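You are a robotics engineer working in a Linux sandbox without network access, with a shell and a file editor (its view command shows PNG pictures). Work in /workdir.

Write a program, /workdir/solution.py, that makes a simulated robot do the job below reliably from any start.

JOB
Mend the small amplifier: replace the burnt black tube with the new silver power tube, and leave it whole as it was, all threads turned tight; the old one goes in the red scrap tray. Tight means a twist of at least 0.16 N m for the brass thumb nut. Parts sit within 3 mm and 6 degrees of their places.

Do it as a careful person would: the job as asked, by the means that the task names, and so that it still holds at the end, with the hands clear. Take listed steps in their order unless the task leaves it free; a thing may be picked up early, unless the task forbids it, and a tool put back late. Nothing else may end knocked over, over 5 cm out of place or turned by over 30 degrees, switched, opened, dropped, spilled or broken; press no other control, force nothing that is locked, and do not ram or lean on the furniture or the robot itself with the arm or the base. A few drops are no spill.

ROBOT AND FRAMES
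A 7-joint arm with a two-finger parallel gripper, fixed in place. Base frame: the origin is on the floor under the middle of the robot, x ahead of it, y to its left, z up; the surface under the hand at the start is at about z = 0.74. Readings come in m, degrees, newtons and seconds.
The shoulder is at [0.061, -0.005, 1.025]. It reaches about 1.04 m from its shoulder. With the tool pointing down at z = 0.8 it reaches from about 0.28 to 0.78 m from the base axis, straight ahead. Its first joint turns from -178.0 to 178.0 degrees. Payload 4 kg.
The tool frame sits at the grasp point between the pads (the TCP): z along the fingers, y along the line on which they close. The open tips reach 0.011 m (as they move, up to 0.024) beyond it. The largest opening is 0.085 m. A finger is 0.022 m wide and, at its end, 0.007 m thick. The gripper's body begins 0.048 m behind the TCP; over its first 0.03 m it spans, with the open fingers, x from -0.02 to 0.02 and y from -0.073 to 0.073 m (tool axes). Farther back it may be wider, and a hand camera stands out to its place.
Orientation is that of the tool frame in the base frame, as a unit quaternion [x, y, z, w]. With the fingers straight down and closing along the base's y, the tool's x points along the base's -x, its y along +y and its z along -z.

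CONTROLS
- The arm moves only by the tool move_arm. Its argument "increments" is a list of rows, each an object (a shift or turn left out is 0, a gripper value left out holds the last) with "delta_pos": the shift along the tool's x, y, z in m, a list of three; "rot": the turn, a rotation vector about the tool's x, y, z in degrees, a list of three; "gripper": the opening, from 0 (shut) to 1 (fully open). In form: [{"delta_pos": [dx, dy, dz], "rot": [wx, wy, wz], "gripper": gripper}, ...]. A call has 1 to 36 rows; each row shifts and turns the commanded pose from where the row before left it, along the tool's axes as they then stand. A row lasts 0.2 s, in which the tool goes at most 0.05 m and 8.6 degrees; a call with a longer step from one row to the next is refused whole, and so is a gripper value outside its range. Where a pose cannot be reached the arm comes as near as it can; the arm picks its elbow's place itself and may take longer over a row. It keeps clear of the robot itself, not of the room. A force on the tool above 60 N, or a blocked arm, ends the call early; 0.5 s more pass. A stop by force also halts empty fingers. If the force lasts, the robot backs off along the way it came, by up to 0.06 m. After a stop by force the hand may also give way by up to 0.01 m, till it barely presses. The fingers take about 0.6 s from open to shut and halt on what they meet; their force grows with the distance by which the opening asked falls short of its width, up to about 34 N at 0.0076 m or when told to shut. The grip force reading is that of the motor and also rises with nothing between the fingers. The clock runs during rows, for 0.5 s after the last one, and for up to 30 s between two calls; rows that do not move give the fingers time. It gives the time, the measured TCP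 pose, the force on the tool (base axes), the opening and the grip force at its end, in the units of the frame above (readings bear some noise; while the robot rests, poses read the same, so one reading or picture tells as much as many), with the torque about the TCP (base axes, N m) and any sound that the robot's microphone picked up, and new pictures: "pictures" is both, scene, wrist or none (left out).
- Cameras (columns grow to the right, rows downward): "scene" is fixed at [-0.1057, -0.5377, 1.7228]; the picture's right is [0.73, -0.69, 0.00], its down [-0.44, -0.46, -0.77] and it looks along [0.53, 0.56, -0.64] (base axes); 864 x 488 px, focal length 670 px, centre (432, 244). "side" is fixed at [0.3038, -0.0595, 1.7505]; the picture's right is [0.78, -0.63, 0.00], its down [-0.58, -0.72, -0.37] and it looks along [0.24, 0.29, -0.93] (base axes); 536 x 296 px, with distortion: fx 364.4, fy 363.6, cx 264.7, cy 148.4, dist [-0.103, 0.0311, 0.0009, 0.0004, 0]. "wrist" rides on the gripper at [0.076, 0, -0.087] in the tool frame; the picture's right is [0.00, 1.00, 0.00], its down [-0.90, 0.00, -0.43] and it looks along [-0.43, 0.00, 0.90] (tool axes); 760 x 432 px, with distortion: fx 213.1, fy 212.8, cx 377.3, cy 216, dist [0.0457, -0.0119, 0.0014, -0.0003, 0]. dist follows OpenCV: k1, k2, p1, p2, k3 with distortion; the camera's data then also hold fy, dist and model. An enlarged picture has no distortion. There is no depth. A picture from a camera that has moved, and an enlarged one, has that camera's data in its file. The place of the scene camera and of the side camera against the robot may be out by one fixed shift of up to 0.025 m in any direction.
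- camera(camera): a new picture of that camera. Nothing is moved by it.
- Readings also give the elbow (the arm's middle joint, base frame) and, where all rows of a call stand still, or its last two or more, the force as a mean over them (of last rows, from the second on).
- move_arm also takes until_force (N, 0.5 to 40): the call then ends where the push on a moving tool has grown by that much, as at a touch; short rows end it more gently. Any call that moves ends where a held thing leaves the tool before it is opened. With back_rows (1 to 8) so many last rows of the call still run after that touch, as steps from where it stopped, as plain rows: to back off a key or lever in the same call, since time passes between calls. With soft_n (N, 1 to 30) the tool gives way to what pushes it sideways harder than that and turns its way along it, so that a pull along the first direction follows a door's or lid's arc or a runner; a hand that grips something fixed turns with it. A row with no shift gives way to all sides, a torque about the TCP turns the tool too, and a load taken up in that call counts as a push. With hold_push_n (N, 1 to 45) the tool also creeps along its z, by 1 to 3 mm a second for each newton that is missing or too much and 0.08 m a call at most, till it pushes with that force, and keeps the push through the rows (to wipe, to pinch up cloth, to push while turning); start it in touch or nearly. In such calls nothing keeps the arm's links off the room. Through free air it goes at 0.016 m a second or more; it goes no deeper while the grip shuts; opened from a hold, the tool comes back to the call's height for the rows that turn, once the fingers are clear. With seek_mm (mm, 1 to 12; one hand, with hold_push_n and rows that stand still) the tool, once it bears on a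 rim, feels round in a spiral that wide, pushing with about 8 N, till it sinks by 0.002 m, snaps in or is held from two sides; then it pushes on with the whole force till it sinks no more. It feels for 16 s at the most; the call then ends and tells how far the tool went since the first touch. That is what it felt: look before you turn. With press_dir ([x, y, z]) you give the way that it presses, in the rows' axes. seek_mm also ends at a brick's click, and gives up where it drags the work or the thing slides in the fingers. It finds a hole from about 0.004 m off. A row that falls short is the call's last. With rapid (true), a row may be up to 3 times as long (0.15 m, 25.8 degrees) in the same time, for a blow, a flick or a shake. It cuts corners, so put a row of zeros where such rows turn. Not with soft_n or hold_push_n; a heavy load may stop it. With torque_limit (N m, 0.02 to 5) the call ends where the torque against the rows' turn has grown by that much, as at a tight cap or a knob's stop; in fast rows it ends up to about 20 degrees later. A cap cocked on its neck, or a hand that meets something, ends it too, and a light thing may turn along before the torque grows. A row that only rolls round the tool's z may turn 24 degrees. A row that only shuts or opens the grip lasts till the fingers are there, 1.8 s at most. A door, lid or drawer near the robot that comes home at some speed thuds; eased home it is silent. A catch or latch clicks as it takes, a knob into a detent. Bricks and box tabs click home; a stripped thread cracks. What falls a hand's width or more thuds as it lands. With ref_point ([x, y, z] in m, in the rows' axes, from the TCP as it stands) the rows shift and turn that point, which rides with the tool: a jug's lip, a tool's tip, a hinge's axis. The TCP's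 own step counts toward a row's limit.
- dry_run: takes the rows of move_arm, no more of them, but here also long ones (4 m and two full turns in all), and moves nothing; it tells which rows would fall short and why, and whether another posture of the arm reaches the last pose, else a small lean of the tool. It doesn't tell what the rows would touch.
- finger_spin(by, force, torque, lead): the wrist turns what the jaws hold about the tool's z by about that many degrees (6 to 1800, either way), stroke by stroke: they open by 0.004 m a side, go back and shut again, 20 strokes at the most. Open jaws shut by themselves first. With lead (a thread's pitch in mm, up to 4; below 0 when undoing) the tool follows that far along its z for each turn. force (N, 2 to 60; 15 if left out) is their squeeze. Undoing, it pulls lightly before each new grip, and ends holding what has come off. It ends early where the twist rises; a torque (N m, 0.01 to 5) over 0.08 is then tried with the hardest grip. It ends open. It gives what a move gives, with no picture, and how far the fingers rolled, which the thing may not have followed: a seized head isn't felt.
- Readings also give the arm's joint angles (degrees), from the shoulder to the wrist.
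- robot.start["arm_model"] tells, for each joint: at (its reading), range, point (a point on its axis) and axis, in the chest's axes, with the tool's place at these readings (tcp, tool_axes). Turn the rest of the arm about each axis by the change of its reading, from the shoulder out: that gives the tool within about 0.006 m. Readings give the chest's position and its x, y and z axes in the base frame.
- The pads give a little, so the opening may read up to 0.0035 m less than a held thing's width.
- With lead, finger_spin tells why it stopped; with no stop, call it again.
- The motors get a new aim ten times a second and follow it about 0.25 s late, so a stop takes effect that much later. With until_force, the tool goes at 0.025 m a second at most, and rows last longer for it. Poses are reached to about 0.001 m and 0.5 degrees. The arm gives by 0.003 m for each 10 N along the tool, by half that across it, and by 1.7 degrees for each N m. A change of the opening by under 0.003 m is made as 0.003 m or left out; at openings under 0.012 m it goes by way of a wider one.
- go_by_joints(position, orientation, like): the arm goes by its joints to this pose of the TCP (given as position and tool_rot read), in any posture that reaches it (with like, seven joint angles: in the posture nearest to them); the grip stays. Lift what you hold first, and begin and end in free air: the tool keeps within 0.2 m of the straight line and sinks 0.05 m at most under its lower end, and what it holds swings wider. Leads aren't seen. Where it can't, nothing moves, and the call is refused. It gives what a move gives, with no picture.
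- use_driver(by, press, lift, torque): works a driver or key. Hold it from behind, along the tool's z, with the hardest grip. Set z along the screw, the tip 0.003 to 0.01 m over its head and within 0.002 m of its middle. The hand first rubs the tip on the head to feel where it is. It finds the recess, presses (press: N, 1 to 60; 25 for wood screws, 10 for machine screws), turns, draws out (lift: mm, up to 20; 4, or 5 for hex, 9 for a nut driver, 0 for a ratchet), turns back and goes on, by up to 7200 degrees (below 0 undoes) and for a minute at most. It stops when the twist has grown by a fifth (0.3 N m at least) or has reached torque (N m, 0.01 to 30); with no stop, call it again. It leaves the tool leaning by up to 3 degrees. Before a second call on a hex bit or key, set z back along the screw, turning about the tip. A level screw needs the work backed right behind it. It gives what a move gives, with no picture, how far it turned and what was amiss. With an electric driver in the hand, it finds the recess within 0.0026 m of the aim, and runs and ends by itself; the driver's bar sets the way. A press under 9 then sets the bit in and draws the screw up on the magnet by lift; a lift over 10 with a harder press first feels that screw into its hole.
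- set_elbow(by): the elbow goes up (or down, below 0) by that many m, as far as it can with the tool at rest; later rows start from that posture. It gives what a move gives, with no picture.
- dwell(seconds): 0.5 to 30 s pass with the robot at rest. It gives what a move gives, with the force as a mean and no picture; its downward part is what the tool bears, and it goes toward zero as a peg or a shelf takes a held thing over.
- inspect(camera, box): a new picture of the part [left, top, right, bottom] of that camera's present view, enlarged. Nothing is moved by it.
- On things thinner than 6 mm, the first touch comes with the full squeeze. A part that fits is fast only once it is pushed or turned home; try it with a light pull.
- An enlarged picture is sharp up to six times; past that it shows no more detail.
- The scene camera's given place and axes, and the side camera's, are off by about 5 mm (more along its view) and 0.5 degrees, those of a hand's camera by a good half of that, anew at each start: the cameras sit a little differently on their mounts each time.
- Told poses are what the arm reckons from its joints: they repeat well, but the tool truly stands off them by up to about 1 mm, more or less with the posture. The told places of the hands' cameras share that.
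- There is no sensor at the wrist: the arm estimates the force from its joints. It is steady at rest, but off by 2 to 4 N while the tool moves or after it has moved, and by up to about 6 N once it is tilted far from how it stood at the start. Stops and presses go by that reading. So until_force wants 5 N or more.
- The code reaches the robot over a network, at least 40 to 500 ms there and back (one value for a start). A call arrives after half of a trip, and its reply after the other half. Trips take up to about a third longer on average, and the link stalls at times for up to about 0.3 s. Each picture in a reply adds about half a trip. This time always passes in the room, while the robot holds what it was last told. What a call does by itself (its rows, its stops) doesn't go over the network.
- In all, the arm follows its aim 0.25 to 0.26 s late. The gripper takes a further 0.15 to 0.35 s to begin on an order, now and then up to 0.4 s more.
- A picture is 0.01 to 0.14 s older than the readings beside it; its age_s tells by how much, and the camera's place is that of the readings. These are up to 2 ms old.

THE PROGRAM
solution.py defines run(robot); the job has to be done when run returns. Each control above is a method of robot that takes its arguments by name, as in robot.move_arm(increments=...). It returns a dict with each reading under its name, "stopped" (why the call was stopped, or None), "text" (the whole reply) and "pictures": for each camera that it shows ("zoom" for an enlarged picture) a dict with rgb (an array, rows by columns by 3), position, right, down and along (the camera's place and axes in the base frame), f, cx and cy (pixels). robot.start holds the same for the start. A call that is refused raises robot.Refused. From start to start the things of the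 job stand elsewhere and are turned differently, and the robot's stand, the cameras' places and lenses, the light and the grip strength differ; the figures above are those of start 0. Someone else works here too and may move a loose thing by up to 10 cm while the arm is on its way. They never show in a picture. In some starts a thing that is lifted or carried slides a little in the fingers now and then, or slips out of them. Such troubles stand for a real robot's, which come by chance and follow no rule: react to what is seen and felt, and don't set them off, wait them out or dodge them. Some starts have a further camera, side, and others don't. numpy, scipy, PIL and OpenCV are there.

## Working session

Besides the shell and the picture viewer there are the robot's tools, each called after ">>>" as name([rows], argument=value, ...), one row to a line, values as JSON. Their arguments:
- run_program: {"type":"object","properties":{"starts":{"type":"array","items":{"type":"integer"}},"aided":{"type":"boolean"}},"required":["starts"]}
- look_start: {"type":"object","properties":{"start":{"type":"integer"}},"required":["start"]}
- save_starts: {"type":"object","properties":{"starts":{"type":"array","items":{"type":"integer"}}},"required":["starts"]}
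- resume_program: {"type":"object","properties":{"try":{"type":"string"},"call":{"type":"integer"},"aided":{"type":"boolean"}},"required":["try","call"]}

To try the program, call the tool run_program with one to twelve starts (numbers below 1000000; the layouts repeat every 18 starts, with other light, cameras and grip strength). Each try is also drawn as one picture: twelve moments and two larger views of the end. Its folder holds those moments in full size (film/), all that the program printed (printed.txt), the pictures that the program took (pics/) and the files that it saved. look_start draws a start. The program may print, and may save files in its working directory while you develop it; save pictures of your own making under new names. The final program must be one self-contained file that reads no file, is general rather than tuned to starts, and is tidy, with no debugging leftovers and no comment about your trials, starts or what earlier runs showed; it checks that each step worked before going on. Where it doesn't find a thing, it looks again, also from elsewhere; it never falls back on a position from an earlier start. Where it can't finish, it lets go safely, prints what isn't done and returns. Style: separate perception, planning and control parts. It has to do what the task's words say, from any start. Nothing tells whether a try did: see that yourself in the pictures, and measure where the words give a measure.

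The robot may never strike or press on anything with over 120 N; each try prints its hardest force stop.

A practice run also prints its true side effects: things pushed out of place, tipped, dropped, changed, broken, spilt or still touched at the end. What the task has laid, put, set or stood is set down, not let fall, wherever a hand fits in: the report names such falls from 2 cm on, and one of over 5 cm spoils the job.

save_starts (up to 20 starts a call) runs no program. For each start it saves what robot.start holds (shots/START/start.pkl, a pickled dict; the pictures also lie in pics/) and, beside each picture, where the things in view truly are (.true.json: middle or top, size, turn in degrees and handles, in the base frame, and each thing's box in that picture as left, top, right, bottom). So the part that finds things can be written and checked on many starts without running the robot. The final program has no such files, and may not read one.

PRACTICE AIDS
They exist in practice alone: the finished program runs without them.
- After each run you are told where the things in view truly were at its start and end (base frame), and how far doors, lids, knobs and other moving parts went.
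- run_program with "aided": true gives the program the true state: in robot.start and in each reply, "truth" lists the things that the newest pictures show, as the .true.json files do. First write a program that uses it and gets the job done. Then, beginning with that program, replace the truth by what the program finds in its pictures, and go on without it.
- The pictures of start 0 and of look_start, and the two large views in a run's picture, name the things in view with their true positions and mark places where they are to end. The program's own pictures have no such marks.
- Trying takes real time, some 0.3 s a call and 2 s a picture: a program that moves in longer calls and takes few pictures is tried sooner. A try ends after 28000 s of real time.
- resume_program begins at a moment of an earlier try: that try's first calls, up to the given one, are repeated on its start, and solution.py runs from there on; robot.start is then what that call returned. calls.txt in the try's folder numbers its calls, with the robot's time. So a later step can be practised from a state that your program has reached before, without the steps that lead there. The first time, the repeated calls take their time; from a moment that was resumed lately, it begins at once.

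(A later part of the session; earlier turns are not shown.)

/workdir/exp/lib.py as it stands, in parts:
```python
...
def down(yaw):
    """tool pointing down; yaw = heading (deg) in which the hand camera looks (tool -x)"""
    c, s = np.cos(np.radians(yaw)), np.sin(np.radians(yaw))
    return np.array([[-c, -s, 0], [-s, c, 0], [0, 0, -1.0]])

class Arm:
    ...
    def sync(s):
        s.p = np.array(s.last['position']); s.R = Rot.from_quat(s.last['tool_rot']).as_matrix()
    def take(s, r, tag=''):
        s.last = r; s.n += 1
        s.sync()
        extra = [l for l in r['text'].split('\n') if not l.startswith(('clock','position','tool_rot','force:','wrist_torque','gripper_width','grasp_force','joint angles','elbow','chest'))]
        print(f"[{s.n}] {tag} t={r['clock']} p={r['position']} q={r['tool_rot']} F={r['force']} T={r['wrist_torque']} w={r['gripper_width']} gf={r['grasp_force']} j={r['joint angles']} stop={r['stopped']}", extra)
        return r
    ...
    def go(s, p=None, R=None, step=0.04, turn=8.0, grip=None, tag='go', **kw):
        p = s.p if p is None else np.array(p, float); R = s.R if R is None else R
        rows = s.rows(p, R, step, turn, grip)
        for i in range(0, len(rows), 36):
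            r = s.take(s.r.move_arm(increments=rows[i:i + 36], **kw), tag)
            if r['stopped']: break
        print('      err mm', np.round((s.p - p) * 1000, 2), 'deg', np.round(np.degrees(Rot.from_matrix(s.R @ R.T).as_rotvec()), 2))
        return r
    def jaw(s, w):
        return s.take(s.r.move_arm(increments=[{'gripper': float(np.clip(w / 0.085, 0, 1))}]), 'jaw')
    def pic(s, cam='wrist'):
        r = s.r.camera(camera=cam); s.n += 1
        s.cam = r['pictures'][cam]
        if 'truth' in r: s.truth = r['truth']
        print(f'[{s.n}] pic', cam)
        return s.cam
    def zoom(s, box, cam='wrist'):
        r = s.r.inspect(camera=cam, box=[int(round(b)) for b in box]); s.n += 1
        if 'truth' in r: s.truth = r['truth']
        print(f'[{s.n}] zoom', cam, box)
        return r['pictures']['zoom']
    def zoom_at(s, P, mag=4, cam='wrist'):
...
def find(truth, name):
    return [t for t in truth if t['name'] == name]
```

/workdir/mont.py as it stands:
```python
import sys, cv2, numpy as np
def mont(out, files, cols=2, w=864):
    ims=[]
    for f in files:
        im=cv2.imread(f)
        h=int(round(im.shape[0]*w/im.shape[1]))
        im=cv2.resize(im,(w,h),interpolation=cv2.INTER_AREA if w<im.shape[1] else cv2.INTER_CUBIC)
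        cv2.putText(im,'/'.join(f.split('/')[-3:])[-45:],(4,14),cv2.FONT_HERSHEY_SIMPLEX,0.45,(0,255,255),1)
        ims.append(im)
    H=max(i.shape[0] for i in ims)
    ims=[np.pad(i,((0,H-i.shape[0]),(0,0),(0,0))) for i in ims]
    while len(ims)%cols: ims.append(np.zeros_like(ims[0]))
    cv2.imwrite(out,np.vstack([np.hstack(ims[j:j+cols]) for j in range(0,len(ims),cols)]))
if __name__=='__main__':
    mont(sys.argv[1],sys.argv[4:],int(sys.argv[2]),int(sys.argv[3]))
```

View /workdir/tmp/m.jpg

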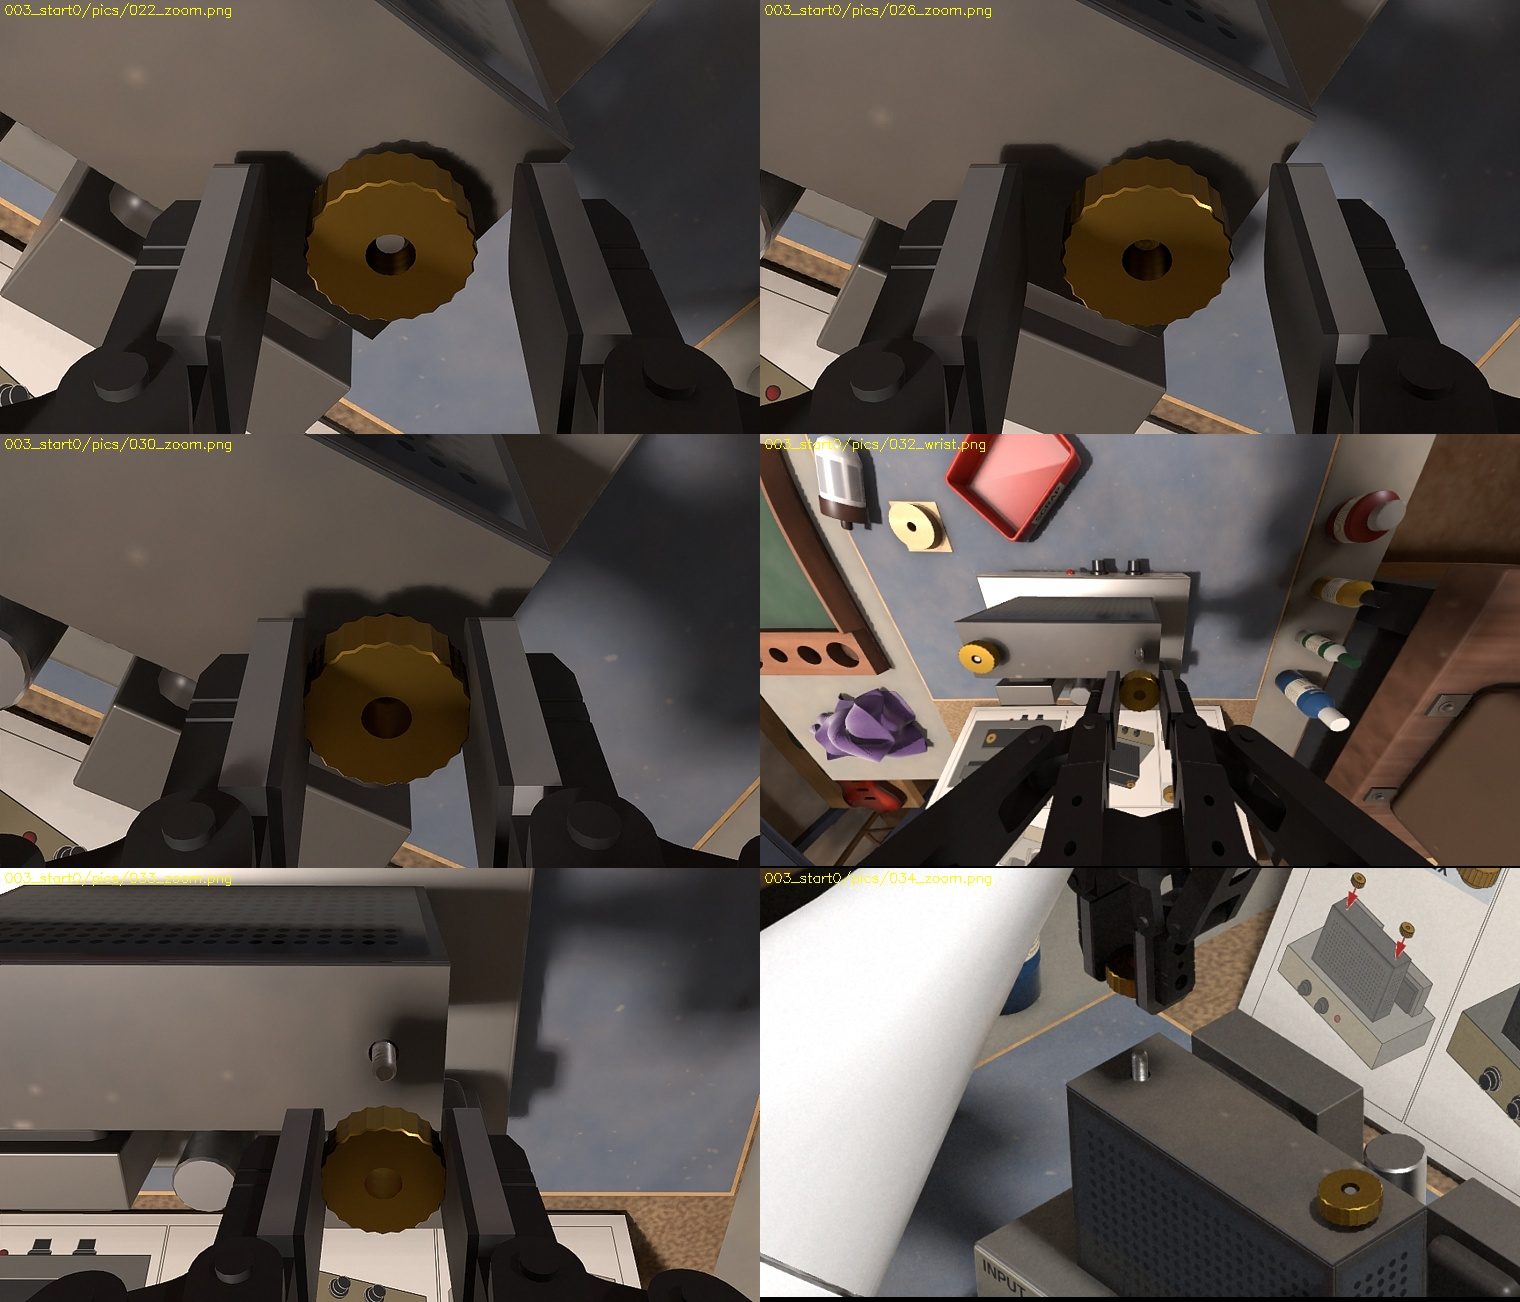

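```bash
cd /workdir; cat >> exp/lib.py <<'EOF'

class Kin:
    def __init__(s, start):
        m = start['arm_model']
        s.q0 = np.radians(m['at']); s.lim = np.radians(m['range']); s.pt = np.array(m['point']); s.ax = np.array(m['axis'])
        s.ax /= np.linalg.norm(s.ax, axis=1)[:, None]
        s.tcp = np.array(m['tcp']); s.R0 = Rot.from_matrix(np.array(m['tool_axes']).T).as_matrix()
        s.cp = np.array(start['chest position']); s.cR = np.array(start['chest axes']).T
    def fk(s, q):
        R = s.cR.copy(); t = s.cp.copy(); P = []; A = []
        for i in range(7):
            P.append(R @ s.pt[i] + t); A.append(R @ s.ax[i])
            Ri = cv2.Rodrigues(s.ax[i] * (q[i] - s.q0[i]))[0]
            t = t + R @ (s.pt[i] - Ri @ s.pt[i]); R = R @ Ri
        return R @ s.tcp + t, R @ s.R0, np.array(P), np.array(A)
    def ik(s, p, R, q, w3=0.3):
        q = np.array(q, float)
        for it in range(100):
            pp, RR, P, A = s.fk(q)
            e = np.r_[p - pp, 0.3 * cv2.Rodrigues(R @ RR.T)[0].ravel()]
            J = np.vstack([np.cross(A, pp - P).T, 0.3 * A.T])
            Jp = J.T @ np.linalg.inv(J @ J.T + 1e-5 * np.eye(6))
            g = np.zeros(7); g[2] = -w3 * q[2]
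            dq = Jp @ e + (np.eye(7) - Jp @ J) @ g
            q += dq * min(1, 0.3 / (np.abs(dq).max() + 1e-9))
            if np.abs(dq).max() < 1e-4: break
        return q, np.linalg.norm(e)

def short(T, *names):
    print('   TRUTH', [(t['name'], t.get('centre'), t.get('size'), t.get('yaw'), t.get('tilt'), t.get('foot_top_z')) for t in T if any(n in t['name'] for n in names)])
EOF
cat > exp/e2.py <<'EOF'
def stroke(a, n, z, h0, ang, pitch=0.001, back=True, **kw):
    k = int(np.ceil(abs(ang) / 23.9))
    rows = [{'gripper': 0.0}] + [{'rot': [0, 0, -ang / k], 'delta_pos': [0, 0, -pitch * ang / 360 / k]}] * k
    r = a.take(a.r.move_arm(increments=rows, **kw), 'turn')
    if back:
        rows = [{'gripper': 0.033 / 0.085}] + [{'rot': [0, 0, ang / k]}] * k
        r = a.take(a.r.move_arm(increments=rows), 'back')
        
def run(robot):
    a = Arm(robot); T = robot.start['truth']; K = Kin(robot.start)
    cage = find(T, 'tube cage')[0]; C = np.array(cage['centre']); yaw = cage['yaw'] + 90
    N = [np.array(t['centre']) for t in find(T, 'brass thumb nut')]
    R = down(yaw - 180); p = np.array([C[0], C[1], 1.02])
    az = np.arctan2(C[1], C[0])
    q, e = K.ik(p, R, [az, 0.6, 0, 1.3, 0, 1.2, 0]); print(np.degrees(q), e)
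    a.take(robot.go_by_joints(position=p.tolist(), orientation=Rot.from_matrix(R).as_quat().tolist(), like=np.degrees(q).tolist()), 'joints')
    a.pic()
    for i, n in enumerate(N):
        az = np.degrees(np.arctan2(n[1], n[0] - 0.06))
        a.go([n[0], n[1], 0.96], down(az - 180), grip=0.04)
        a.go([n[0], n[1], 0.96], down(az - 180 - 160), turn=23)
        a.go([n[0], n[1], 0.915], down(az - 180 - 160), step=0.02, grip=0.033)
        for k in range(7):
            stroke(a, n, 0, 0, 320, back=k < 6)
        a.zoom_at(n, 4); short(a.truth, 'nut')
        a.go(a.p + [0, 0, 0.02], step=0.005, until_force=8)
        a.go(a.p + [0, 0, 0.02])
        P = np.array([C[0] - 0.15, C[1] + 0.13 + 0.06 * i, 0.96])
        a.go(P, down(yaw - 90))
        a.go([P[0], P[1], 0.785])
        a.go([P[0], P[1], 0.765], until_force=5, step=0.002)
        a.jaw(0.04)
        a.go([P[0], P[1], 0.96])
    R = down(yaw - 90)
    a.go([C[0], C[1], 0.96], R, grip=0.065)
    a.pic(); a.zoom_at(C + [0, 0, 0.046], 2)
    a.go([C[0], C[1], 0.889], R, step=0.02)
    a.jaw(0.0)
    a.pic()
    a.go([C[0], C[1], 0.91], R, step=0.005, until_force=15)
    a.go([C[0], C[1], 1.02], R, step=0.02)
    a.pic(); print(a.truth)
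    P = np.array([C[0] + 0.04, C[1] + 0.19, 1.02])
    a.go(P, down(yaw - 180))
    a.go([P[0], P[1], 0.85])
    a.go([P[0], P[1], 0.83], until_force=5, step=0.002)
    a.jaw(0.07)
    a.go([P[0], P[1], 0.96])
    a.pic()
    a.go([C[0], C[1], 0.96], R)
    a.pic(); a.zoom_at(C + [0, 0, 0.03], 2); print(a.truth)
    a.zoom_at(C, 5, 'scene')
EOF
cat exp/lib.py exp/e2.py > solution.py
```

```text
(no output)
```

>>> run_program(starts=[0], aided=true)

```text
start 0: the program ran to its end; ended at 234 s after 69 calls; force stops 0; side effects: none; picture: runs/004_start0/film.png
truly, at the start (base frame, m): tube cage middle [0.583, 0.225, 0.843], turned -90.0 degrees; silver power tube middle [0.455, -0.023, 0.763], turned 160.0 degrees; brass thumb nut middle [0.583, 0.283, 0.895], turned -90.0 degrees; brass thumb nut middle [0.583, 0.167, 0.895], turned -90.0 degrees; scrap top [0.443, 0.16, 0.751], turned 135.0 degrees; red scrap tray middle [0.443, 0.16, 0.762], turned 135.0 degrees; amplifier chassis middle [0.605, 0.225, 0.823], turned -90.0 degrees; blue job board middle [0.573, 0.215, 0.75], turned -90.0 degrees
truly, at the end (base frame, m): tube keeper bar middle [0.583, 0.225, 0.879], turned -90.0 degrees; tube cage middle [0.622, 0.415, 0.793], turned -163.0 degrees; silver power tube middle [0.583, 0.251, 0.84], turned -90.0 degrees; silver power tube middle [0.457, -0.018, 0.763], turned 75.0 degrees; brass thumb nut middle [0.433, 0.355, 0.753], turned -108.0 degrees; brass thumb nut middle [0.432, 0.416, 0.753], turned -103.0 degrees; burnt black tube middle [0.583, 0.199, 0.84], turned -90.0 degrees; scrap top [0.443, 0.16, 0.751], turned 135.0 degrees; amplifier chassis middle [0.606, 0.225, 0.823], turned -90.0 degrees; blue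 job board middle [0.573, 0.215, 0.75], turned -90.0 degrees; red scrap tray middle [0.443, 0.16, 0.762], turned 135.0 degrees; amplifier leaflet middle [0.853, 0.215, 0.873], turned -90.0 degrees; fretboard oil bottle middle [0.558, 0.525, 0.78], turned -90.0 degrees; string cleaner bottle middle [0.628, 0.525, 0.782], turned -90.0 degrees; guitar polish bottle middle [0.703, 0.525, 0.79], turned -90.0 degrees; fret wax bottle middle [0.483, 0.525, 0.766], turned -90.0 degrees
4(566.2694991723674), np.float64(318.0374804268163)]
[{'name': 'tube keeper bar', 'centre': [0.583, 0.225, 0.879], 'size': [0.136, 0.034, 0.008], 'yaw': -90.0, 'tilt': 0, 'foot_top_z': [0.875, 0.883]}, {'name': 'tube cage', 'centre': [0.622, 0.415, 0.793], 'size': [0.148, 0.048, 0.092], 'yaw': -163.0, 'tilt': 0, 'foot_top_z': [0.747, 0.839]}, {'name': 'silver power tube', 'centre': [0.583, 0.251, 0.84], 'size': [0.032, 0.032, 0.083], 'yaw': -90.0, 'tilt': 0, 'foot_top_z': [0.799, 0.882]}, {'name': 'silver power tube', 'centre': [0.457, -0.018, 0.763], 'size': [0.032, 0.032, 0.083], 'yaw': 75.0, 'tilt': 92, 'foot_top_z': [0.741, 0.784]}, {'name': 'brass thumb nut', 'centre': [0.433, 0.355, 0.753], 'size': [0.024, 0.024, 0.012], 'yaw': -108.0, 'tilt': 0, 'foot_top_z': [0.747, 0.759]}, {'name': 'brass thumb nut', 'centre': [0.432, 0.416, 0.753], 'size': [0.024, 0.024, 0.012], 'yaw': -103.0, 'tilt': 0, 'foot_top_z': [0.747, 0.759]}, {'name': 'burnt black tube', 'centre': [0.583, 0.199, 0.84], 'size': [0.032, 0.032, 0.083], 'yaw': -90.0, 'tilt': 0, 'foot_top_z': [0.799, 0.882]}, {'name': 'scrap', 'top': [0.443, 0.16, 0.751], 'size': [0.104, 0.069], 'yaw': 135.0}, {'name': 'amplifier chassis', 'centre': [0.606, 0.225, 0.823], 'size': [0.23, 0.165, 0.153], 'yaw': -90.0, 'tilt': 0, 'foot_top_z': [0.747, 0.9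]}, {'name': 'blue job board', 'centre': [0.573, 0.215, 0.75], 'size': [0.54, 0.34, 0.021], 'yaw': -90.0, 'tilt': 0, 'foot_top_z': [0.74, 0.761]}, {'name': 'red scrap tray', 'centre': [0.443, 0.16, 0.762], 'size': [0.11, 0.075, 0.03], 'yaw': 135.0, 'tilt': 0, 'foot_top_z': [0.747, 0.777]}, {'name': 'amplifier leaflet', 'centre': [0.853, 0.215, 0.873], 'size': [0.42, 0.193, 0.265], 'yaw': -90.0, 'tilt': 0, 'foot_top_z': [0.74, 1.005]}, {'name': 'fretboard oil bottle', 'centre': [0.558, 0.525, 0.78], 'size': [0.028, 0.028, 0.08], 'yaw': -90.0, 'tilt': 0, 'foot_top_z': [0.74, 0.82]}, {'name': 'string cleaner bottle', 'centre': [0.628, 0.525, 0.782], 'size': [0.022, 0.022, 0.085], 'yaw': -90.0, 'tilt': 0, 'foot_top_z': [0.74, 0.825]}, {'name': 'guitar polish bottle', 'centre': [0.703, 0.525, 0.79], 'size': [0.038, 0.038, 0.1], 'yaw': -90.0, 'tilt': 0, 'foot_top_z': [0.74, 0.84]}, {'name': 'fret wax bottle', 'centre': [0.483, 0.525, 0.766], 'size': [0.046, 0.046, 0.052], 'yaw': -90.0, 'tilt': 0, 'foot_top_z': [0.74, 0.792]}]
[69] zoom scene [np.float64(334.3839232604455), np.float64(207.95600530007744), np.float64(507.18392326044557), np.float64(305.55600530007746)]
```

```bash
cd /workdir; grep -v "^\[{'name" runs/004_start0/printed.txt | sed 's/"joints allow.*//; s/np.float64//g' | cut -c1-300 | awk 'NR<=30 || NR>=52'; ls runs/004_start0/pics | grep png | tr '\n' ' '; python3 mont.py tmp/m.jpg 2 760 $(ls runs/004_start0/pics/*.png | tail -n 8)
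```

```text
[ 2.31490143e+01  3.75314419e+01  2.29460773e-02  5.77443085e+01
 -1.62295317e-02  8.47191998e+01 -2.31287945e+01] 7.784354899962796e-10
[1] joints t=9.1 p=[0.5825, 0.2249, 1.0205] q=[1.0, 0.0, -0.001, -0.001] F=[0.7, -2.1, -0.4] T=[0.39, 0.06, -0.01] w=0.0853 gf=0.2 j=[23.9, 37.5, 1.8, 57.7, -1.2, 84.9, -22.4] stop=None []
[2] pic wrist
[3] go t=11.3 p=[0.5837, 0.2832, 0.959] q=[0.97, 0.245, 0.001, 0.001] F=[0.2, -1.2, 1.8] T=[0.14, 0.0, -0.04] w=0.0403 gf=0.1 j=[26.3, 43.2, -4.5, 58.7, 3.3, 78.2, -1.9] stop=None [
      err mm [ 0.7  0.2 -1. ] deg [-0.08 -0.14 -0.07]
[4] go t=14.4 p=[0.5827, 0.2827, 0.9598] q=[-0.41, 0.912, 0.001, 0.001] F=[0.4, -0.5, 1.1] T=[0.19, 0.02, 0.11] w=0.0403 gf=0.1 j=[54.2, 53.7, 67.1, 60.6, -48.1, 90.9, -132.5] stop=None [
      err mm [-0.3 -0.3 -0.2] deg [ 0.15 -0.06 -0.  ]
[5] go t=15.6 p=[0.5831, 0.2828, 0.9156] q=[-0.411, 0.912, 0.001, 0.001] F=[1.4, -2.0, 0.8] T=[0.45, 0.11, 0.1] w=0.0335 gf=0.1 j=[54.9, 56.0, 65.3, 65.2, -49.2, 85.5, -130.5] stop=None [
      err mm [ 0.1 -0.2  0.6] deg [ 0.15 -0.06  0.1 ]
[6] turn t=21.8 p=[0.5829, 0.2827, 0.9162] q=[-0.076, 0.997, -0.002, -0.001] F=[-0.4, -0.8, -0.5] T=[0.18, 0.18, -0.01] w=0.023 gf=34.4 j=[4.5, 58.4, -63.2, 61.9, 49.8, 84.9, 131.9] stop=None [
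[7] back t=27.6 p=[0.5828, 0.283, 0.9176] q=[-0.41, 0.912, -0.002, -0.001] F=[0.5, -1.8, 1.8] T=[0.49, -0.01, 0.02] w=0.0331 gf=0.1 j=[55.1, 56.2, 65.8, 64.9, -49.2, 85.9, -130.9] stop=None [
[8] turn t=33.6 p=[0.5832, 0.2828, 0.9177] q=[-0.074, 0.997, -0.003, 0.0] F=[-0.4, -0.9, -1.6] T=[0.37, 0.1, 0.04] w=0.0241 gf=33.0 j=[4.6, 58.3, -63.2, 61.8, 49.9, 85.0, 131.7] stop=None [
[9] back t=39.8 p=[0.5825, 0.2833, 0.9185] q=[-0.411, 0.912, -0.001, -0.002] F=[1.2, -1.2, 1.7] T=[0.32, 0.13, 0.02] w=0.0328 gf=0.1 j=[55.0, 56.2, 65.8, 64.6, -49.3, 86.2, -130.8] stop=None [
[10] turn t=46.6 p=[0.5827, 0.283, 0.9188] q=[-0.073, 0.997, -0.003, 0.001] F=[-1.1, -1.3, -0.8] T=[0.24, -0.11, 0.0] w=0.0238 gf=33.5 j=[5.0, 57.4, -61.2, 61.9, 48.3, 84.2, 132.3] stop=None [
[11] back t=52.7 p=[0.5828, 0.2831, 0.9201] q=[-0.409, 0.912, -0.003, -0.002] F=[1.2, -0.3, 0.3] T=[0.15, 0.17, -0.03] w=0.0335 gf=0.1 j=[56.5, 58.9, 72.7, 64.4, -54.5, 89.7, -128.7] stop=None [
[12] turn t=58.7 p=[0.5828, 0.2827, 0.9212] q=[-0.074, 0.997, -0.001, -0.001] F=[-1.2, -1.8, 0.1] T=[0.44, 0.08, 0.0] w=0.023 gf=33.9 j=[4.7, 58.1, -63.1, 61.3, 49.4, 85.4, 132.1] stop=None [
[13] back t=64.8 p=[0.5826, 0.2829, 0.9215] q=[-0.407, 0.913, -0.002, -0.001] F=[0.9, -1.8, 0.6] T=[0.36, 0.01, 0.09] w=0.0331 gf=0.1 j=[54.4, 55.2, 64.0, 64.2, -47.5, 85.7, -132.1] stop=None [
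[14] turn t=70.8 p=[0.583, 0.2827, 0.9226] q=[-0.074, 0.997, -0.002, 0.0] F=[-0.5, -1.4, -1.1] T=[0.27, 0.07, 0.2] w=0.0241 gf=33.9 j=[3.7, 60.1, -68.5, 61.3, 54.0, 87.9, 130.1] stop=None [
[15] back t=77.0 p=[0.5834, 0.2832, 0.9228] q=[-0.41, 0.912, -0.002, 0.001] F=[1.4, -1.7, 0.6] T=[0.34, 0.26, 0.01] w=0.0328 gf=0.0 j=[56.5, 58.7, 72.9, 64.4, -54.6, 89.7, -128.6] stop=None [
[16] turn t=83.0 p=[0.583, 0.2827, 0.9243] q=[-0.074, 0.997, -0.002, 0.0] F=[-0.6, -0.3, -1.5] T=[0.26, -0.07, 0.01] w=0.0238 gf=33.9 j=[5.1, 57.2, -61.6, 61.2, 48.1, 85.0, 132.8] stop=None [
[17] back t=89.0 p=[0.5828, 0.2833, 0.9246] q=[-0.41, 0.912, -0.003, -0.002] F=[0.9, -1.8, 0.6] T=[0.16, 0.17, -0.06] w=0.0335 gf=0.1 j=[56.0, 57.9, 71.1, 63.9, -52.9, 89.4, -129.5] stop=None [
[18] turn t=95.8 p=[0.5832, 0.283, 0.9252] q=[-0.074, 0.997, 0.0, 0.0] F=[0.5, 0.0, 1.5] T=[0.19, 0.09, -0.06] w=0.023 gf=34.3 j=[3.6, 60.0, -68.6, 61.0, 53.7, 88.0, 130.4] stop=None [
[19] zoom wrist [(282.3454554161153), (189.40554226097998), (472.3454554161153), (297.40554226098)]
   TRUTH [('brass thumb nut', [0.583, 0.283, 0.901], [0.024, 0.024, 0.012], -9.0, 1, [0.895, 0.907]), ('brass thumb nut', [0.583, 0.167, 0.895], [0.024, 0.024, 0.012], -90.0, 0, [0.889, 0.901])]
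[20] go t=97.6 p=[0.5826, 0.2832, 0.9458] q=[-0.075, 0.997, 0.0, 0.0] F=[0.7, -0.8, -0.1] T=[0.18, 0.08, -0.16] w=0.023 gf=34.3 j=[4.2, 58.6, -68.8, 58.9, 52.7, 90.2, 131.4] stop=None [
      err mm [-0.6  0.2  0.6] deg [0.   0.   0.11]
[21] go t=98.5 p=[0.5821, 0.2833, 0.9654] q=[-0.074, 0.997, 0.0, -0.001] F=[0.7, -1.5, 1.1] T=[0.43, -0.06, -0.15] w=0.023 gf=34.0 j=[4.8, 57.4, -68.9, 56.6, 51.9, 92.5, 132.4] stop=None [
      err mm [-0.5  0.1 -0.4] deg [-0.01  0.11 -0.11]
[22] go t=101.7 p=[0.4339, 0.3543, 0.959] q=[0.706, 0.708, -0.001, 0.001] F=[1.6, -1.1, 1.4] T=[0.21, 0.17, 0.03] w=0.023 gf=33.7 j=[16.2, 41.5, -51.4, 77.9, 32.4, 75.8, 21.9] stop=None [
[37] back t=164.1 p=[0.5828, 0.1672, 0.922] q=[-0.323, 0.946, -0.002, 0.003] F=[-0.9, -2.4, 0.6] T=[0.4, 0.02, 0.0] w=0.0335 gf=0.0 j=[51.5, 54.7, 74.4, 77.1, -52.0, 84.7, -123.4] stop=None [
[38] turn t=169.9 p=[0.5827, 0.1668, 0.9223] q=[0.015, 1.0, 0.0, 0.001] F=[-2.3, -0.4, -0.7] T=[0.3, -0.08, 0.0] w=0.0238 gf=34.0 j=[-13.6, 59.6, -76.3, 73.6, 57.1, 86.8, 122.9] stop=None [
[39] back t=175.8 p=[0.5831, 0.1668, 0.9224] q=[-0.322, 0.947, 0.001, 0.003] F=[0.6, -2.5, 1.0] T=[0.41, 0.04, -0.01] w=0.0335 gf=0.0 j=[51.2, 54.6, 74.3, 77.0, -52.2, 85.0, -123.3] stop=None [
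[40] turn t=181.6 p=[0.5833, 0.1666, 0.9233] q=[0.016, 1.0, 0.0, 0.003] F=[-0.9, -0.7, -2.0] T=[0.29, -0.19, -0.03] w=0.0241 gf=33.8 j=[-13.7, 59.7, -76.8, 73.8, 57.5, 87.0, 122.5] stop=None [
[41] back t=187.6 p=[0.5832, 0.1661, 0.9242] q=[-0.323, 0.946, -0.003, 0.003] F=[-0.1, -2.5, 0.2] T=[0.45, 0.0, -0.14] w=0.0328 gf=0.2 j=[51.4, 54.5, 74.4, 76.8, -51.8, 84.9, -123.5] stop=None [
[42] turn t=193.5 p=[0.5832, 0.1661, 0.9251] q=[0.017, 1.0, -0.001, 0.001] F=[-0.9, -1.0, -0.8] T=[0.42, -0.07, 0.0] w=0.023 gf=33.8 j=[-13.5, 59.4, -76.5, 73.3, 57.1, 87.3, 122.7] stop=None [
[43] zoom wrist [(283.766748014082), (189.36943928960204), (473.766748014082), (297.36943928960204)]
   TRUTH [('brass thumb nut', [0.433, 0.355, 0.753], [0.024, 0.024, 0.012], -108.0, 0, [0.747, 0.759]), ('brass thumb nut', [0.583, 0.166, 0.901], [0.024, 0.024, 0.012], -15.0, 0, [0.895, 0.907])]
[44] go t=195.4 p=[0.5824, 0.1663, 0.9451] q=[0.018, 1.0, -0.001, 0.001] F=[-0.3, -1.8, -0.4] T=[0.32, -0.08, -0.22] w=0.023 gf=33.6 j=[-13.2, 57.9, -76.9, 71.5, 55.7, 89.2, 123.6] stop=None [
      err mm [-0.8  0.2  0. ] deg [ 0.   -0.   -0.11]
[45] go t=196.2 p=[0.5824, 0.1667, 0.9658] q=[0.018, 1.0, -0.001, 0.002] F=[-0.4, 0.0, -0.3] T=[0.22, -0.17, -0.07] w=0.023 gf=33.7 j=[-12.7, 56.4, -77.2, 69.3, 54.6, 91.3, 124.8] stop=None [
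      err mm [0.  0.4 0.7] deg [-0.   -0.11  0.  ]
[46] go t=199.1 p=[0.4344, 0.4149, 0.9598] q=[0.706, 0.708, -0.001, 0.001] F=[0.0, -2.2, 0.9] T=[0.5, 0.0, 0.14] w=0.023 gf=33.7 j=[23.3, 48.5, -55.3, 67.2, 38.5, 82.4, 16.9] stop=None [
      err mm [ 1.4 -0.1 -0.2] deg [-0.16 -0.    0.16]
[47] go t=201.4 p=[0.4333, 0.416, 0.7841] q=[0.708, 0.706, 0.0, 0.0] F=[-0.6, -3.1, 1.4] T=[0.57, -0.12, 0.01] w=0.023 gf=33.8 j=[23.7, 60.3, -49.1, 79.8, 48.1, 61.9, 8.5] stop=None [
      err mm [ 0.3  1.  -0.9] deg [ 0.16 -0.   -0.32]
[48] go t=203.5 p=[0.4324, 0.4159, 0.7767] q=[0.708, 0.706, -0.001, 0.001] F=[-0.8, -2.1, 2.2] T=[0.35, -0.08, 0.14] w=0.023 gf=33.8 j=[23.9, 60.8, -48.6, 80.1, 48.4, 61.1, 8.2] stop=stopped in row 7: the force on the tool changed by as much as was asked; the commanded pose now lies on the row's lin
      err mm [-0.6  0.9 11.7] deg [-0.16  0.   -0.  ]
[49] jaw t=204.7 p=[0.4324, 0.4159, 0.7766] q=[0.708, 0.706, -0.001, 0.001] F=[-0.8, -1.8, 1.8] T=[0.34, -0.1, 0.14] w=0.0403 gf=0.1 j=[23.9, 60.8, -48.6, 80.1, 48.4, 61.1, 8.2] stop=None ['mean force: [-0.63, -1.97, 1.99]', 
[50] go t=206.3 p=[0.4329, 0.4145, 0.9607] q=[0.708, 0.706, 0.001, 0.0] F=[0.1, -2.4, 1.0] T=[0.44, -0.02, -0.12] w=0.0403 gf=0.1 j=[23.1, 48.1, -55.3, 67.7, 38.1, 82.0, 16.6] stop=None [
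      err mm [-0.1 -0.5  0.7] deg [ 0.24 -0.08  0.  ]
[51] go t=208.4 p=[0.5834, 0.2249, 0.959] q=[0.708, 0.706, 0.001, -0.002] F=[0.4, -0.7, 1.1] T=[0.15, 0.07, 0.1] w=0.0652 gf=0.1 j=[-1.2, 50.5, -57.4, 64.5, 40.6, 84.0, 41.2] stop=None [
      err mm [ 0.4 -0.1 -1. ] deg [ 0.24  0.08 -0.16]
[52] pic wrist
[53] zoom wrist [(186.9325861651427), (109.20291822702987), (566.9325861651428), (325.20291822702984)]
[54] go t=210.4 p=[0.5833, 0.2249, 0.8885] q=[0.705, 0.709, -0.001, -0.001] F=[-0.2, -0.1, 2.0] T=[0.15, -0.1, 0.07] w=0.0652 gf=0.1 j=[-1.4, 54.2, -54.5, 71.2, 43.0, 75.2, 38.9] stop=None [
      err mm [ 0.3 -0.1 -0.5] deg [-0.    0.16  0.32]
[55] jaw t=212.3 p=[0.5833, 0.2249, 0.8888] q=[0.705, 0.709, -0.001, -0.001] F=[-0.1, -0.2, 2.2] T=[0.15, -0.07, 0.08] w=0.0479 gf=33.8 j=[-1.4, 54.2, -54.5, 71.2, 43.0, 75.1, 38.9] stop=None ['mean force: [-0.12, -0.14, 2.18]', 
[56] pic wrist
[57] go t=214.2 p=[0.5834, 0.2246, 0.9104] q=[0.708, 0.706, -0.001, 0.004] F=[-0.2, 0.1, -0.9] T=[0.12, -0.15, -0.09] w=0.0479 gf=34.3 j=[-1.5, 53.1, -56.2, 69.7, 43.3, 78.0, 38.5] stop=None [
      err mm [ 0.4 -0.4  0.4] deg [-0.41 -0.24 -0.16]
[58] go t=216.0 p=[0.5824, 0.2248, 1.0201] q=[0.708, 0.706, 0.0, 0.0] F=[0.2, -1.6, -1.7] T=[0.31, 0.04, -0.03] w=0.0479 gf=33.5 j=[0.9, 47.4, -57.2, 56.6, 38.3, 92.2, 44.3] stop=None [
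      err mm [-0.6 -0.2  0.1] deg [ 0.    0.   -0.16]
[59] pic wrist
[60] go t=219.2 p=[0.6133, 0.3789, 1.0201] q=[0.988, 0.153, 0.003, 0.0] F=[0.3, -1.7, -0.8] T=[0.27, 0.08, 0.1] w=0.0479 gf=33.1 j=[34.2, 65.7, -37.0, 1.1, 36.8, 113.1, -17.3] stop=None ['out of reach, approached as far as the arm can: row 10 (row 10: joint 4 at its end (1 is at the shoulder); short
      err mm [ -9.7 -36.1   0.1] deg [ 0.   -0.35 17.61]
[61] go t=221.1 p=[0.6221, 0.415, 0.8502] q=[0.988, 0.153, 0.003, -0.001] F=[0.0, -1.4, -0.6] T=[0.25, 0.11, -0.01] w=0.0479 gf=33.9 j=[28.8, 69.4, -37.1, 29.8, 34.6, 85.9, -28.7] stop=None [
      err mm [-0.9 -0.   0.2] deg [0.11 0.02 0.  ]
[62] go t=223.5 p=[0.6226, 0.4143, 0.8391] q=[0.988, 0.153, 0.001, -0.001] F=[0.1, -1.5, 0.5] T=[0.35, 0.12, -0.04] w=0.0479 gf=33.8 j=[28.6, 70.1, -36.8, 30.2, 34.4, 85.0, -28.6] stop=stopped in row 9: the force on the tool changed by as much as was asked; the commanded pose now lies on the row's l
      err mm [-0.4 -0.7  9.1] deg [-0.04  0.23  0.  ]
[63] jaw t=224.9 p=[0.6228, 0.4143, 0.8393] q=[0.988, 0.153, 0.001, -0.002] F=[0.2, -1.7, 2.0] T=[0.39, 0.06, -0.02] w=0.0706 gf=0.0 j=[28.6, 70.1, -36.8, 30.1, 34.4, 85.0, -28.6] stop=None ['mean force: [0.11, -1.52, 1.5]', 
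[64] go t=230.3 p=[0.6209, 0.4136, 0.9591] q=[0.988, 0.153, 0.005, -0.002] F=[0.6, -2.0, 0.3] T=[0.46, 0.08, -0.06] w=0.0706 gf=0.1 j=[37.2, 69.4, 40.8, 2.0, -40.2, 108.5, -18.2] stop=None [
      err mm [-2.1 -1.4 -0.9] deg [ 0.07 -0.45 -0.  ]
[65] pic wrist
[66] go t=233.2 p=[0.5843, 0.2267, 0.9611] q=[0.707, 0.707, -0.001, -0.002] F=[-0.1, -1.4, 1.1] T=[0.3, 0.03, 0.1] w=0.0706 gf=0.1 j=[37.3, 41.1, 29.0, 65.7, -19.2, 78.0, 79.6] stop=None [
      err mm [1.3 1.7 1.1] deg [ 0.08  0.24 -0.  ]
[67] pic wrist
[68] zoom wrist [(186.2694991723675), (102.03748042681624), (566.2694991723674), (318.0374804268163)]
[69] zoom scene [(334.3839232604455), (207.95600530007744), (507.18392326044557), (305.55600530007746)]
000_scene.png 000_side.png 000_wrist.png 003_wrist.png 034_zoom.png 067_zoom.png 077_wrist.png 078_zoom.png 082_wrist.png 085_wrist.png 092_wrist.png 094_wrist.png 095_zoom.png 096_zoom.png 
```

View /workdir/tmp/m.jpg

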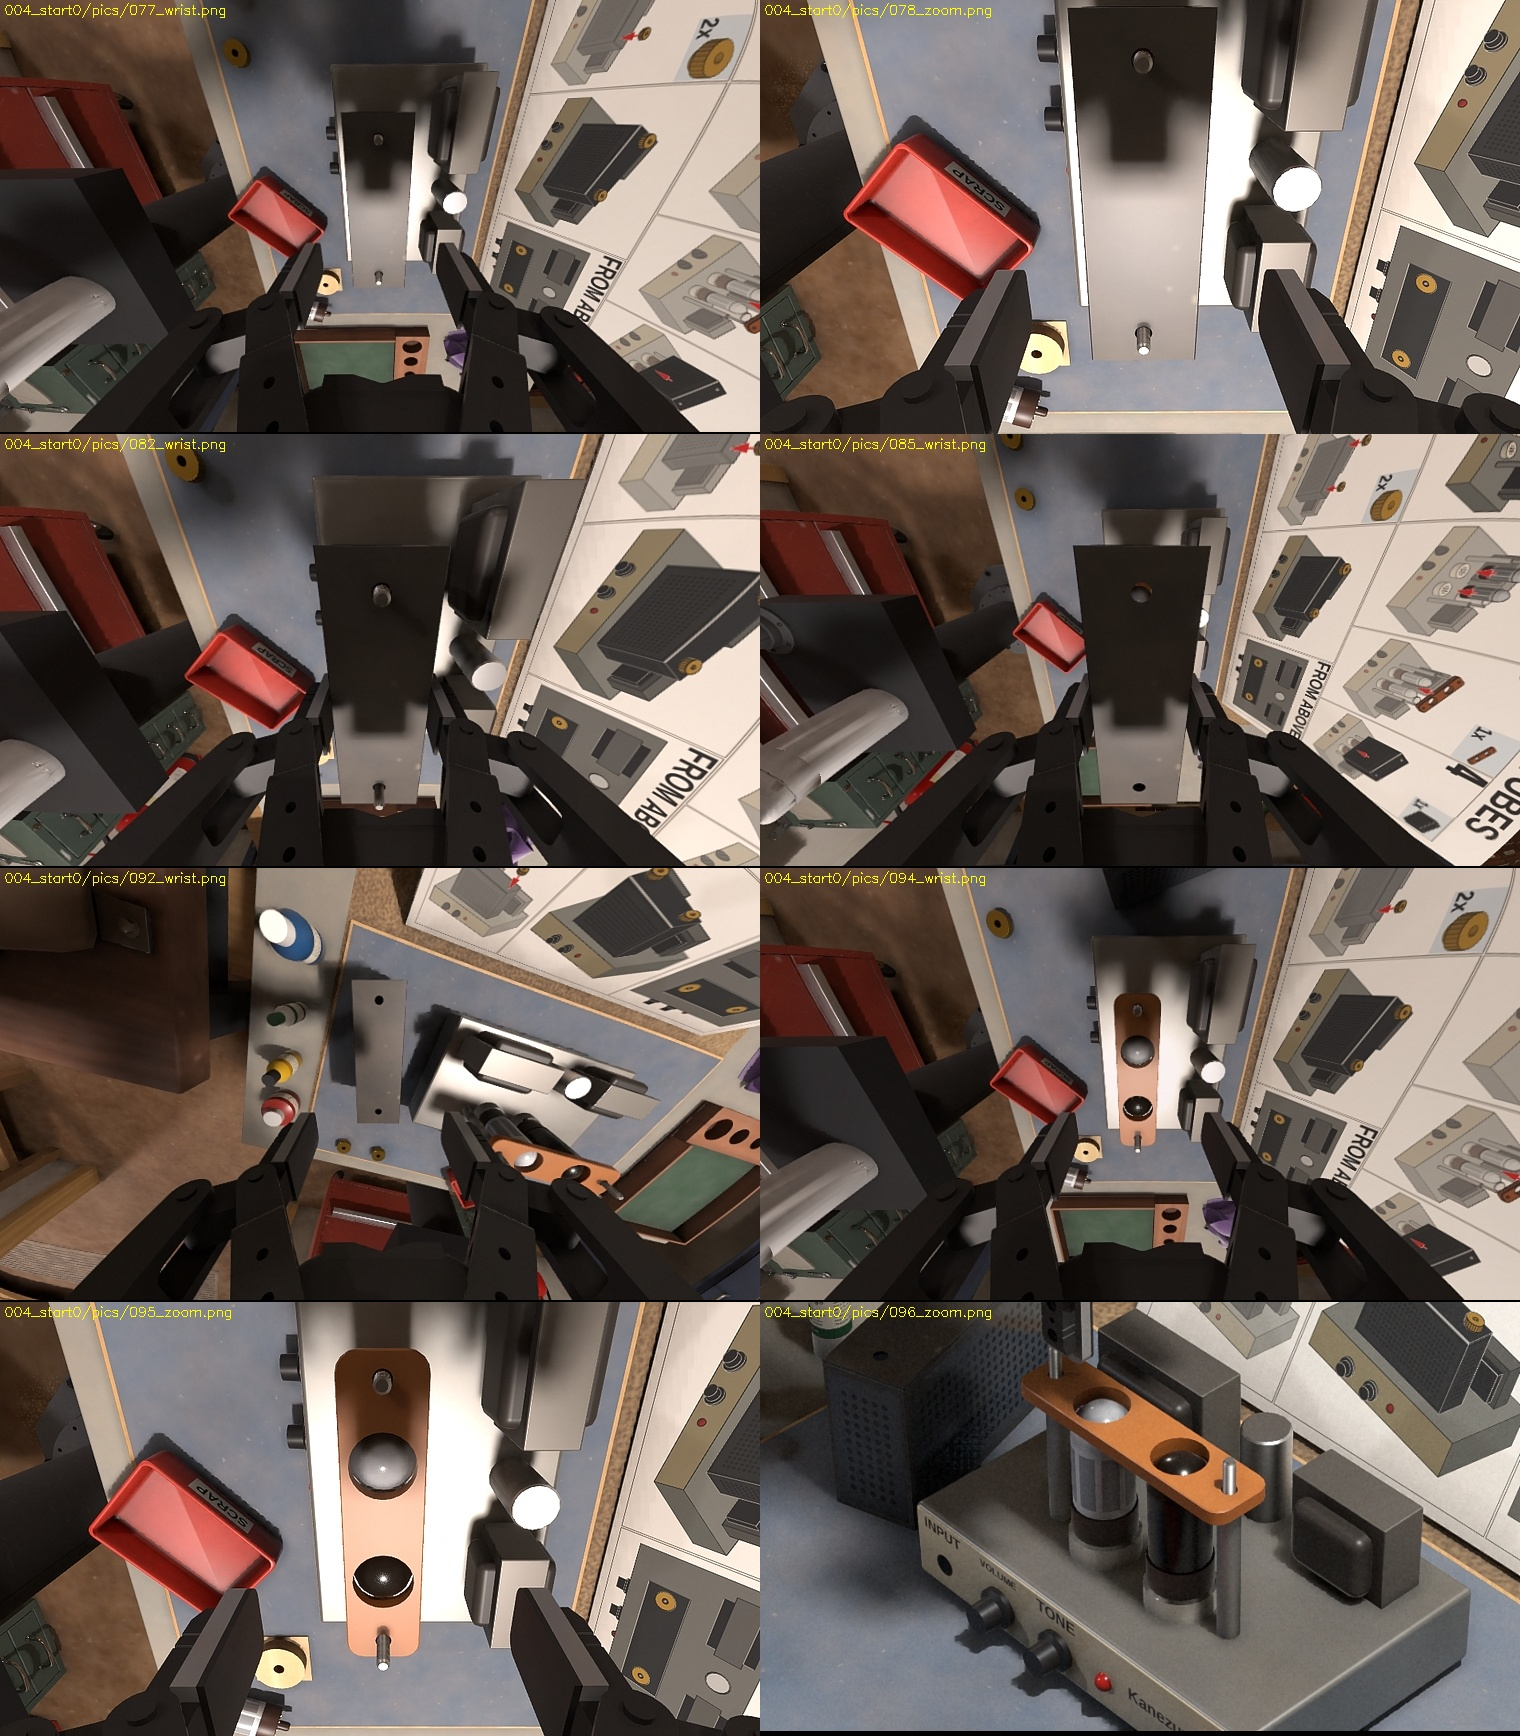

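```bash
cd /workdir; python3 - <<'EOF'
s=open('exp/lib.py').read()
s=s.replace("'elbow','chest'))]","'elbow','chest','joints allow','mean force'))]")
s=s.replace("print(f'[{s.n}] zoom', cam, box)","print(f'[{s.n}] zoom', cam)")
s=s.replace("stop={r['stopped']}\", extra)","stop={str(r['stopped'])[:60]}\", [e[:200] for e in extra if not e.startswith('stopped')])")
s+='''
def leaning(o, lam, lower=True):
    """tool leaning by lam from vertical toward horizontal dir o; camera on the lower side or the upper"""
    o = np.array([o[0], o[1], 0.0]); o /= np.linalg.norm(o); ez = np.array([0, 0, 1.0]); l = np.radians(lam)
    z = -(np.cos(l) * ez + np.sin(l) * o); x = np.cos(l) * o - np.sin(l) * ez
    if not lower: x = -x
    return np.array([x, np.cross(z, x), z]).T
'''
open('exp/lib.py','w').write(s)
EOF
cat > exp/e3.py <<'EOF'
def run(robot):
    a = Arm(robot)
    print(robot.start.keys())
    a.last = robot.dwell(seconds=0.5); a.sync()
    C = np.array([0.583, 0.225, 0.843]); yaw = 0
    R = down(yaw - 90)
    a.take(robot.set_elbow(by=0.3), 'elbow')
    a.go([C[0], C[1], 0.93], R, grip=0.05)
    a.go([C[0], C[1], 0.8995], R, step=0.02)
    a.jaw(0)
    a.go([C[0], C[1], 0.93], R, step=0.004, until_force=15)
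    a.go([C[0], C[1], 0.96], R)
    a.pic(); short(a.truth, 'keeper')
    P = np.array([0.493, 0.41, 0.96])
    a.go(P, R)
    a.go([P[0], P[1], 0.785]); a.go([P[0], P[1], 0.76], step=0.002, until_force=5)
    a.jaw(0.05); a.go(P)
    a.go([C[0], C[1], 0.96], R)
    a.pic(); a.zoom_at(C + [0, 0, 0.03], 2); short(a.truth, 'keeper', 'black')
    B = np.array([0.583, 0.199, 0.847]); o = np.array([0, -1.0, 0])
    R2 = leaning(o, 55)
    a.go([C[0], C[1], 1.0], down(0)); a.go([C[0], C[1], 1.0], down(yaw - 90)); a.go([C[0], C[1], 1.0], down(yaw - 180), turn=20); a.go([C[0], C[1], 1.0], down(yaw - 270), turn=20)
    G = B - 0.016 * R2[:, 2]
    a.go(G + [0, 0, 0.09], R2, grip=0.045)
    a.pic(); a.zoom_at(B, 4, 'scene')
    a.go(G, R2, step=0.005, until_force=8)
    a.pic(); a.zoom_at(B, 4, 'scene')
    a.jaw(0)
    for k in range(8):
        a.go(G + [0, 0, 0.003 * (k + 1)], R2, step=0.002)
    a.go(G + [0, 0, 0.09], R2)
    a.pic(); a.zoom_at(B + [0, 0, 0.07], 3); short(a.truth, 'black', 'chassis')
    a.zoom_at(B - [0, 0, 0.04], 6, 'scene')
    tray = np.array([0.443, 0.16, 0.751]); d = np.array([np.cos(np.radians(135)), np.sin(np.radians(135)), 0])
    R3 = leaning(d, 30, False)
    G = tray + d * 0.006 + [0, 0, 0.016] - 0.016 * R3[:, 2]
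    a.go(G + [0, 0, 0.15], R3)
    a.pic(); short(a.truth, 'black')
    a.go(G + [0, 0, 0.02], R3)
    a.go(G - [0, 0, 0.01], R3, step=0.002, until_force=5)
    a.pic(); a.zoom_at(tray, 4, 'scene'); short(a.truth, 'black')
    a.jaw(0.04)
    a.go(a.p + [0, 0, 0.15])
    a.pic(); short(a.truth, 'black', 'tray')
    a.go([B[0] + 0.02, B[1], 0.95], down(yaw - 180))
    a.pic(); a.zoom_at(B - [0, 0, 0.04], 6)
    a.go([B[0] + 0.02, B[1], 0.95], down(yaw - 90))
    a.go([B[0] - 0.076, B[1], 0.93], down(yaw - 180))
    a.pic(); a.zoom_at(B - [0, 0, 0.04], 6)
EOF
cat exp/lib.py exp/e3.py > solution.py
```

```text
(no output)
```

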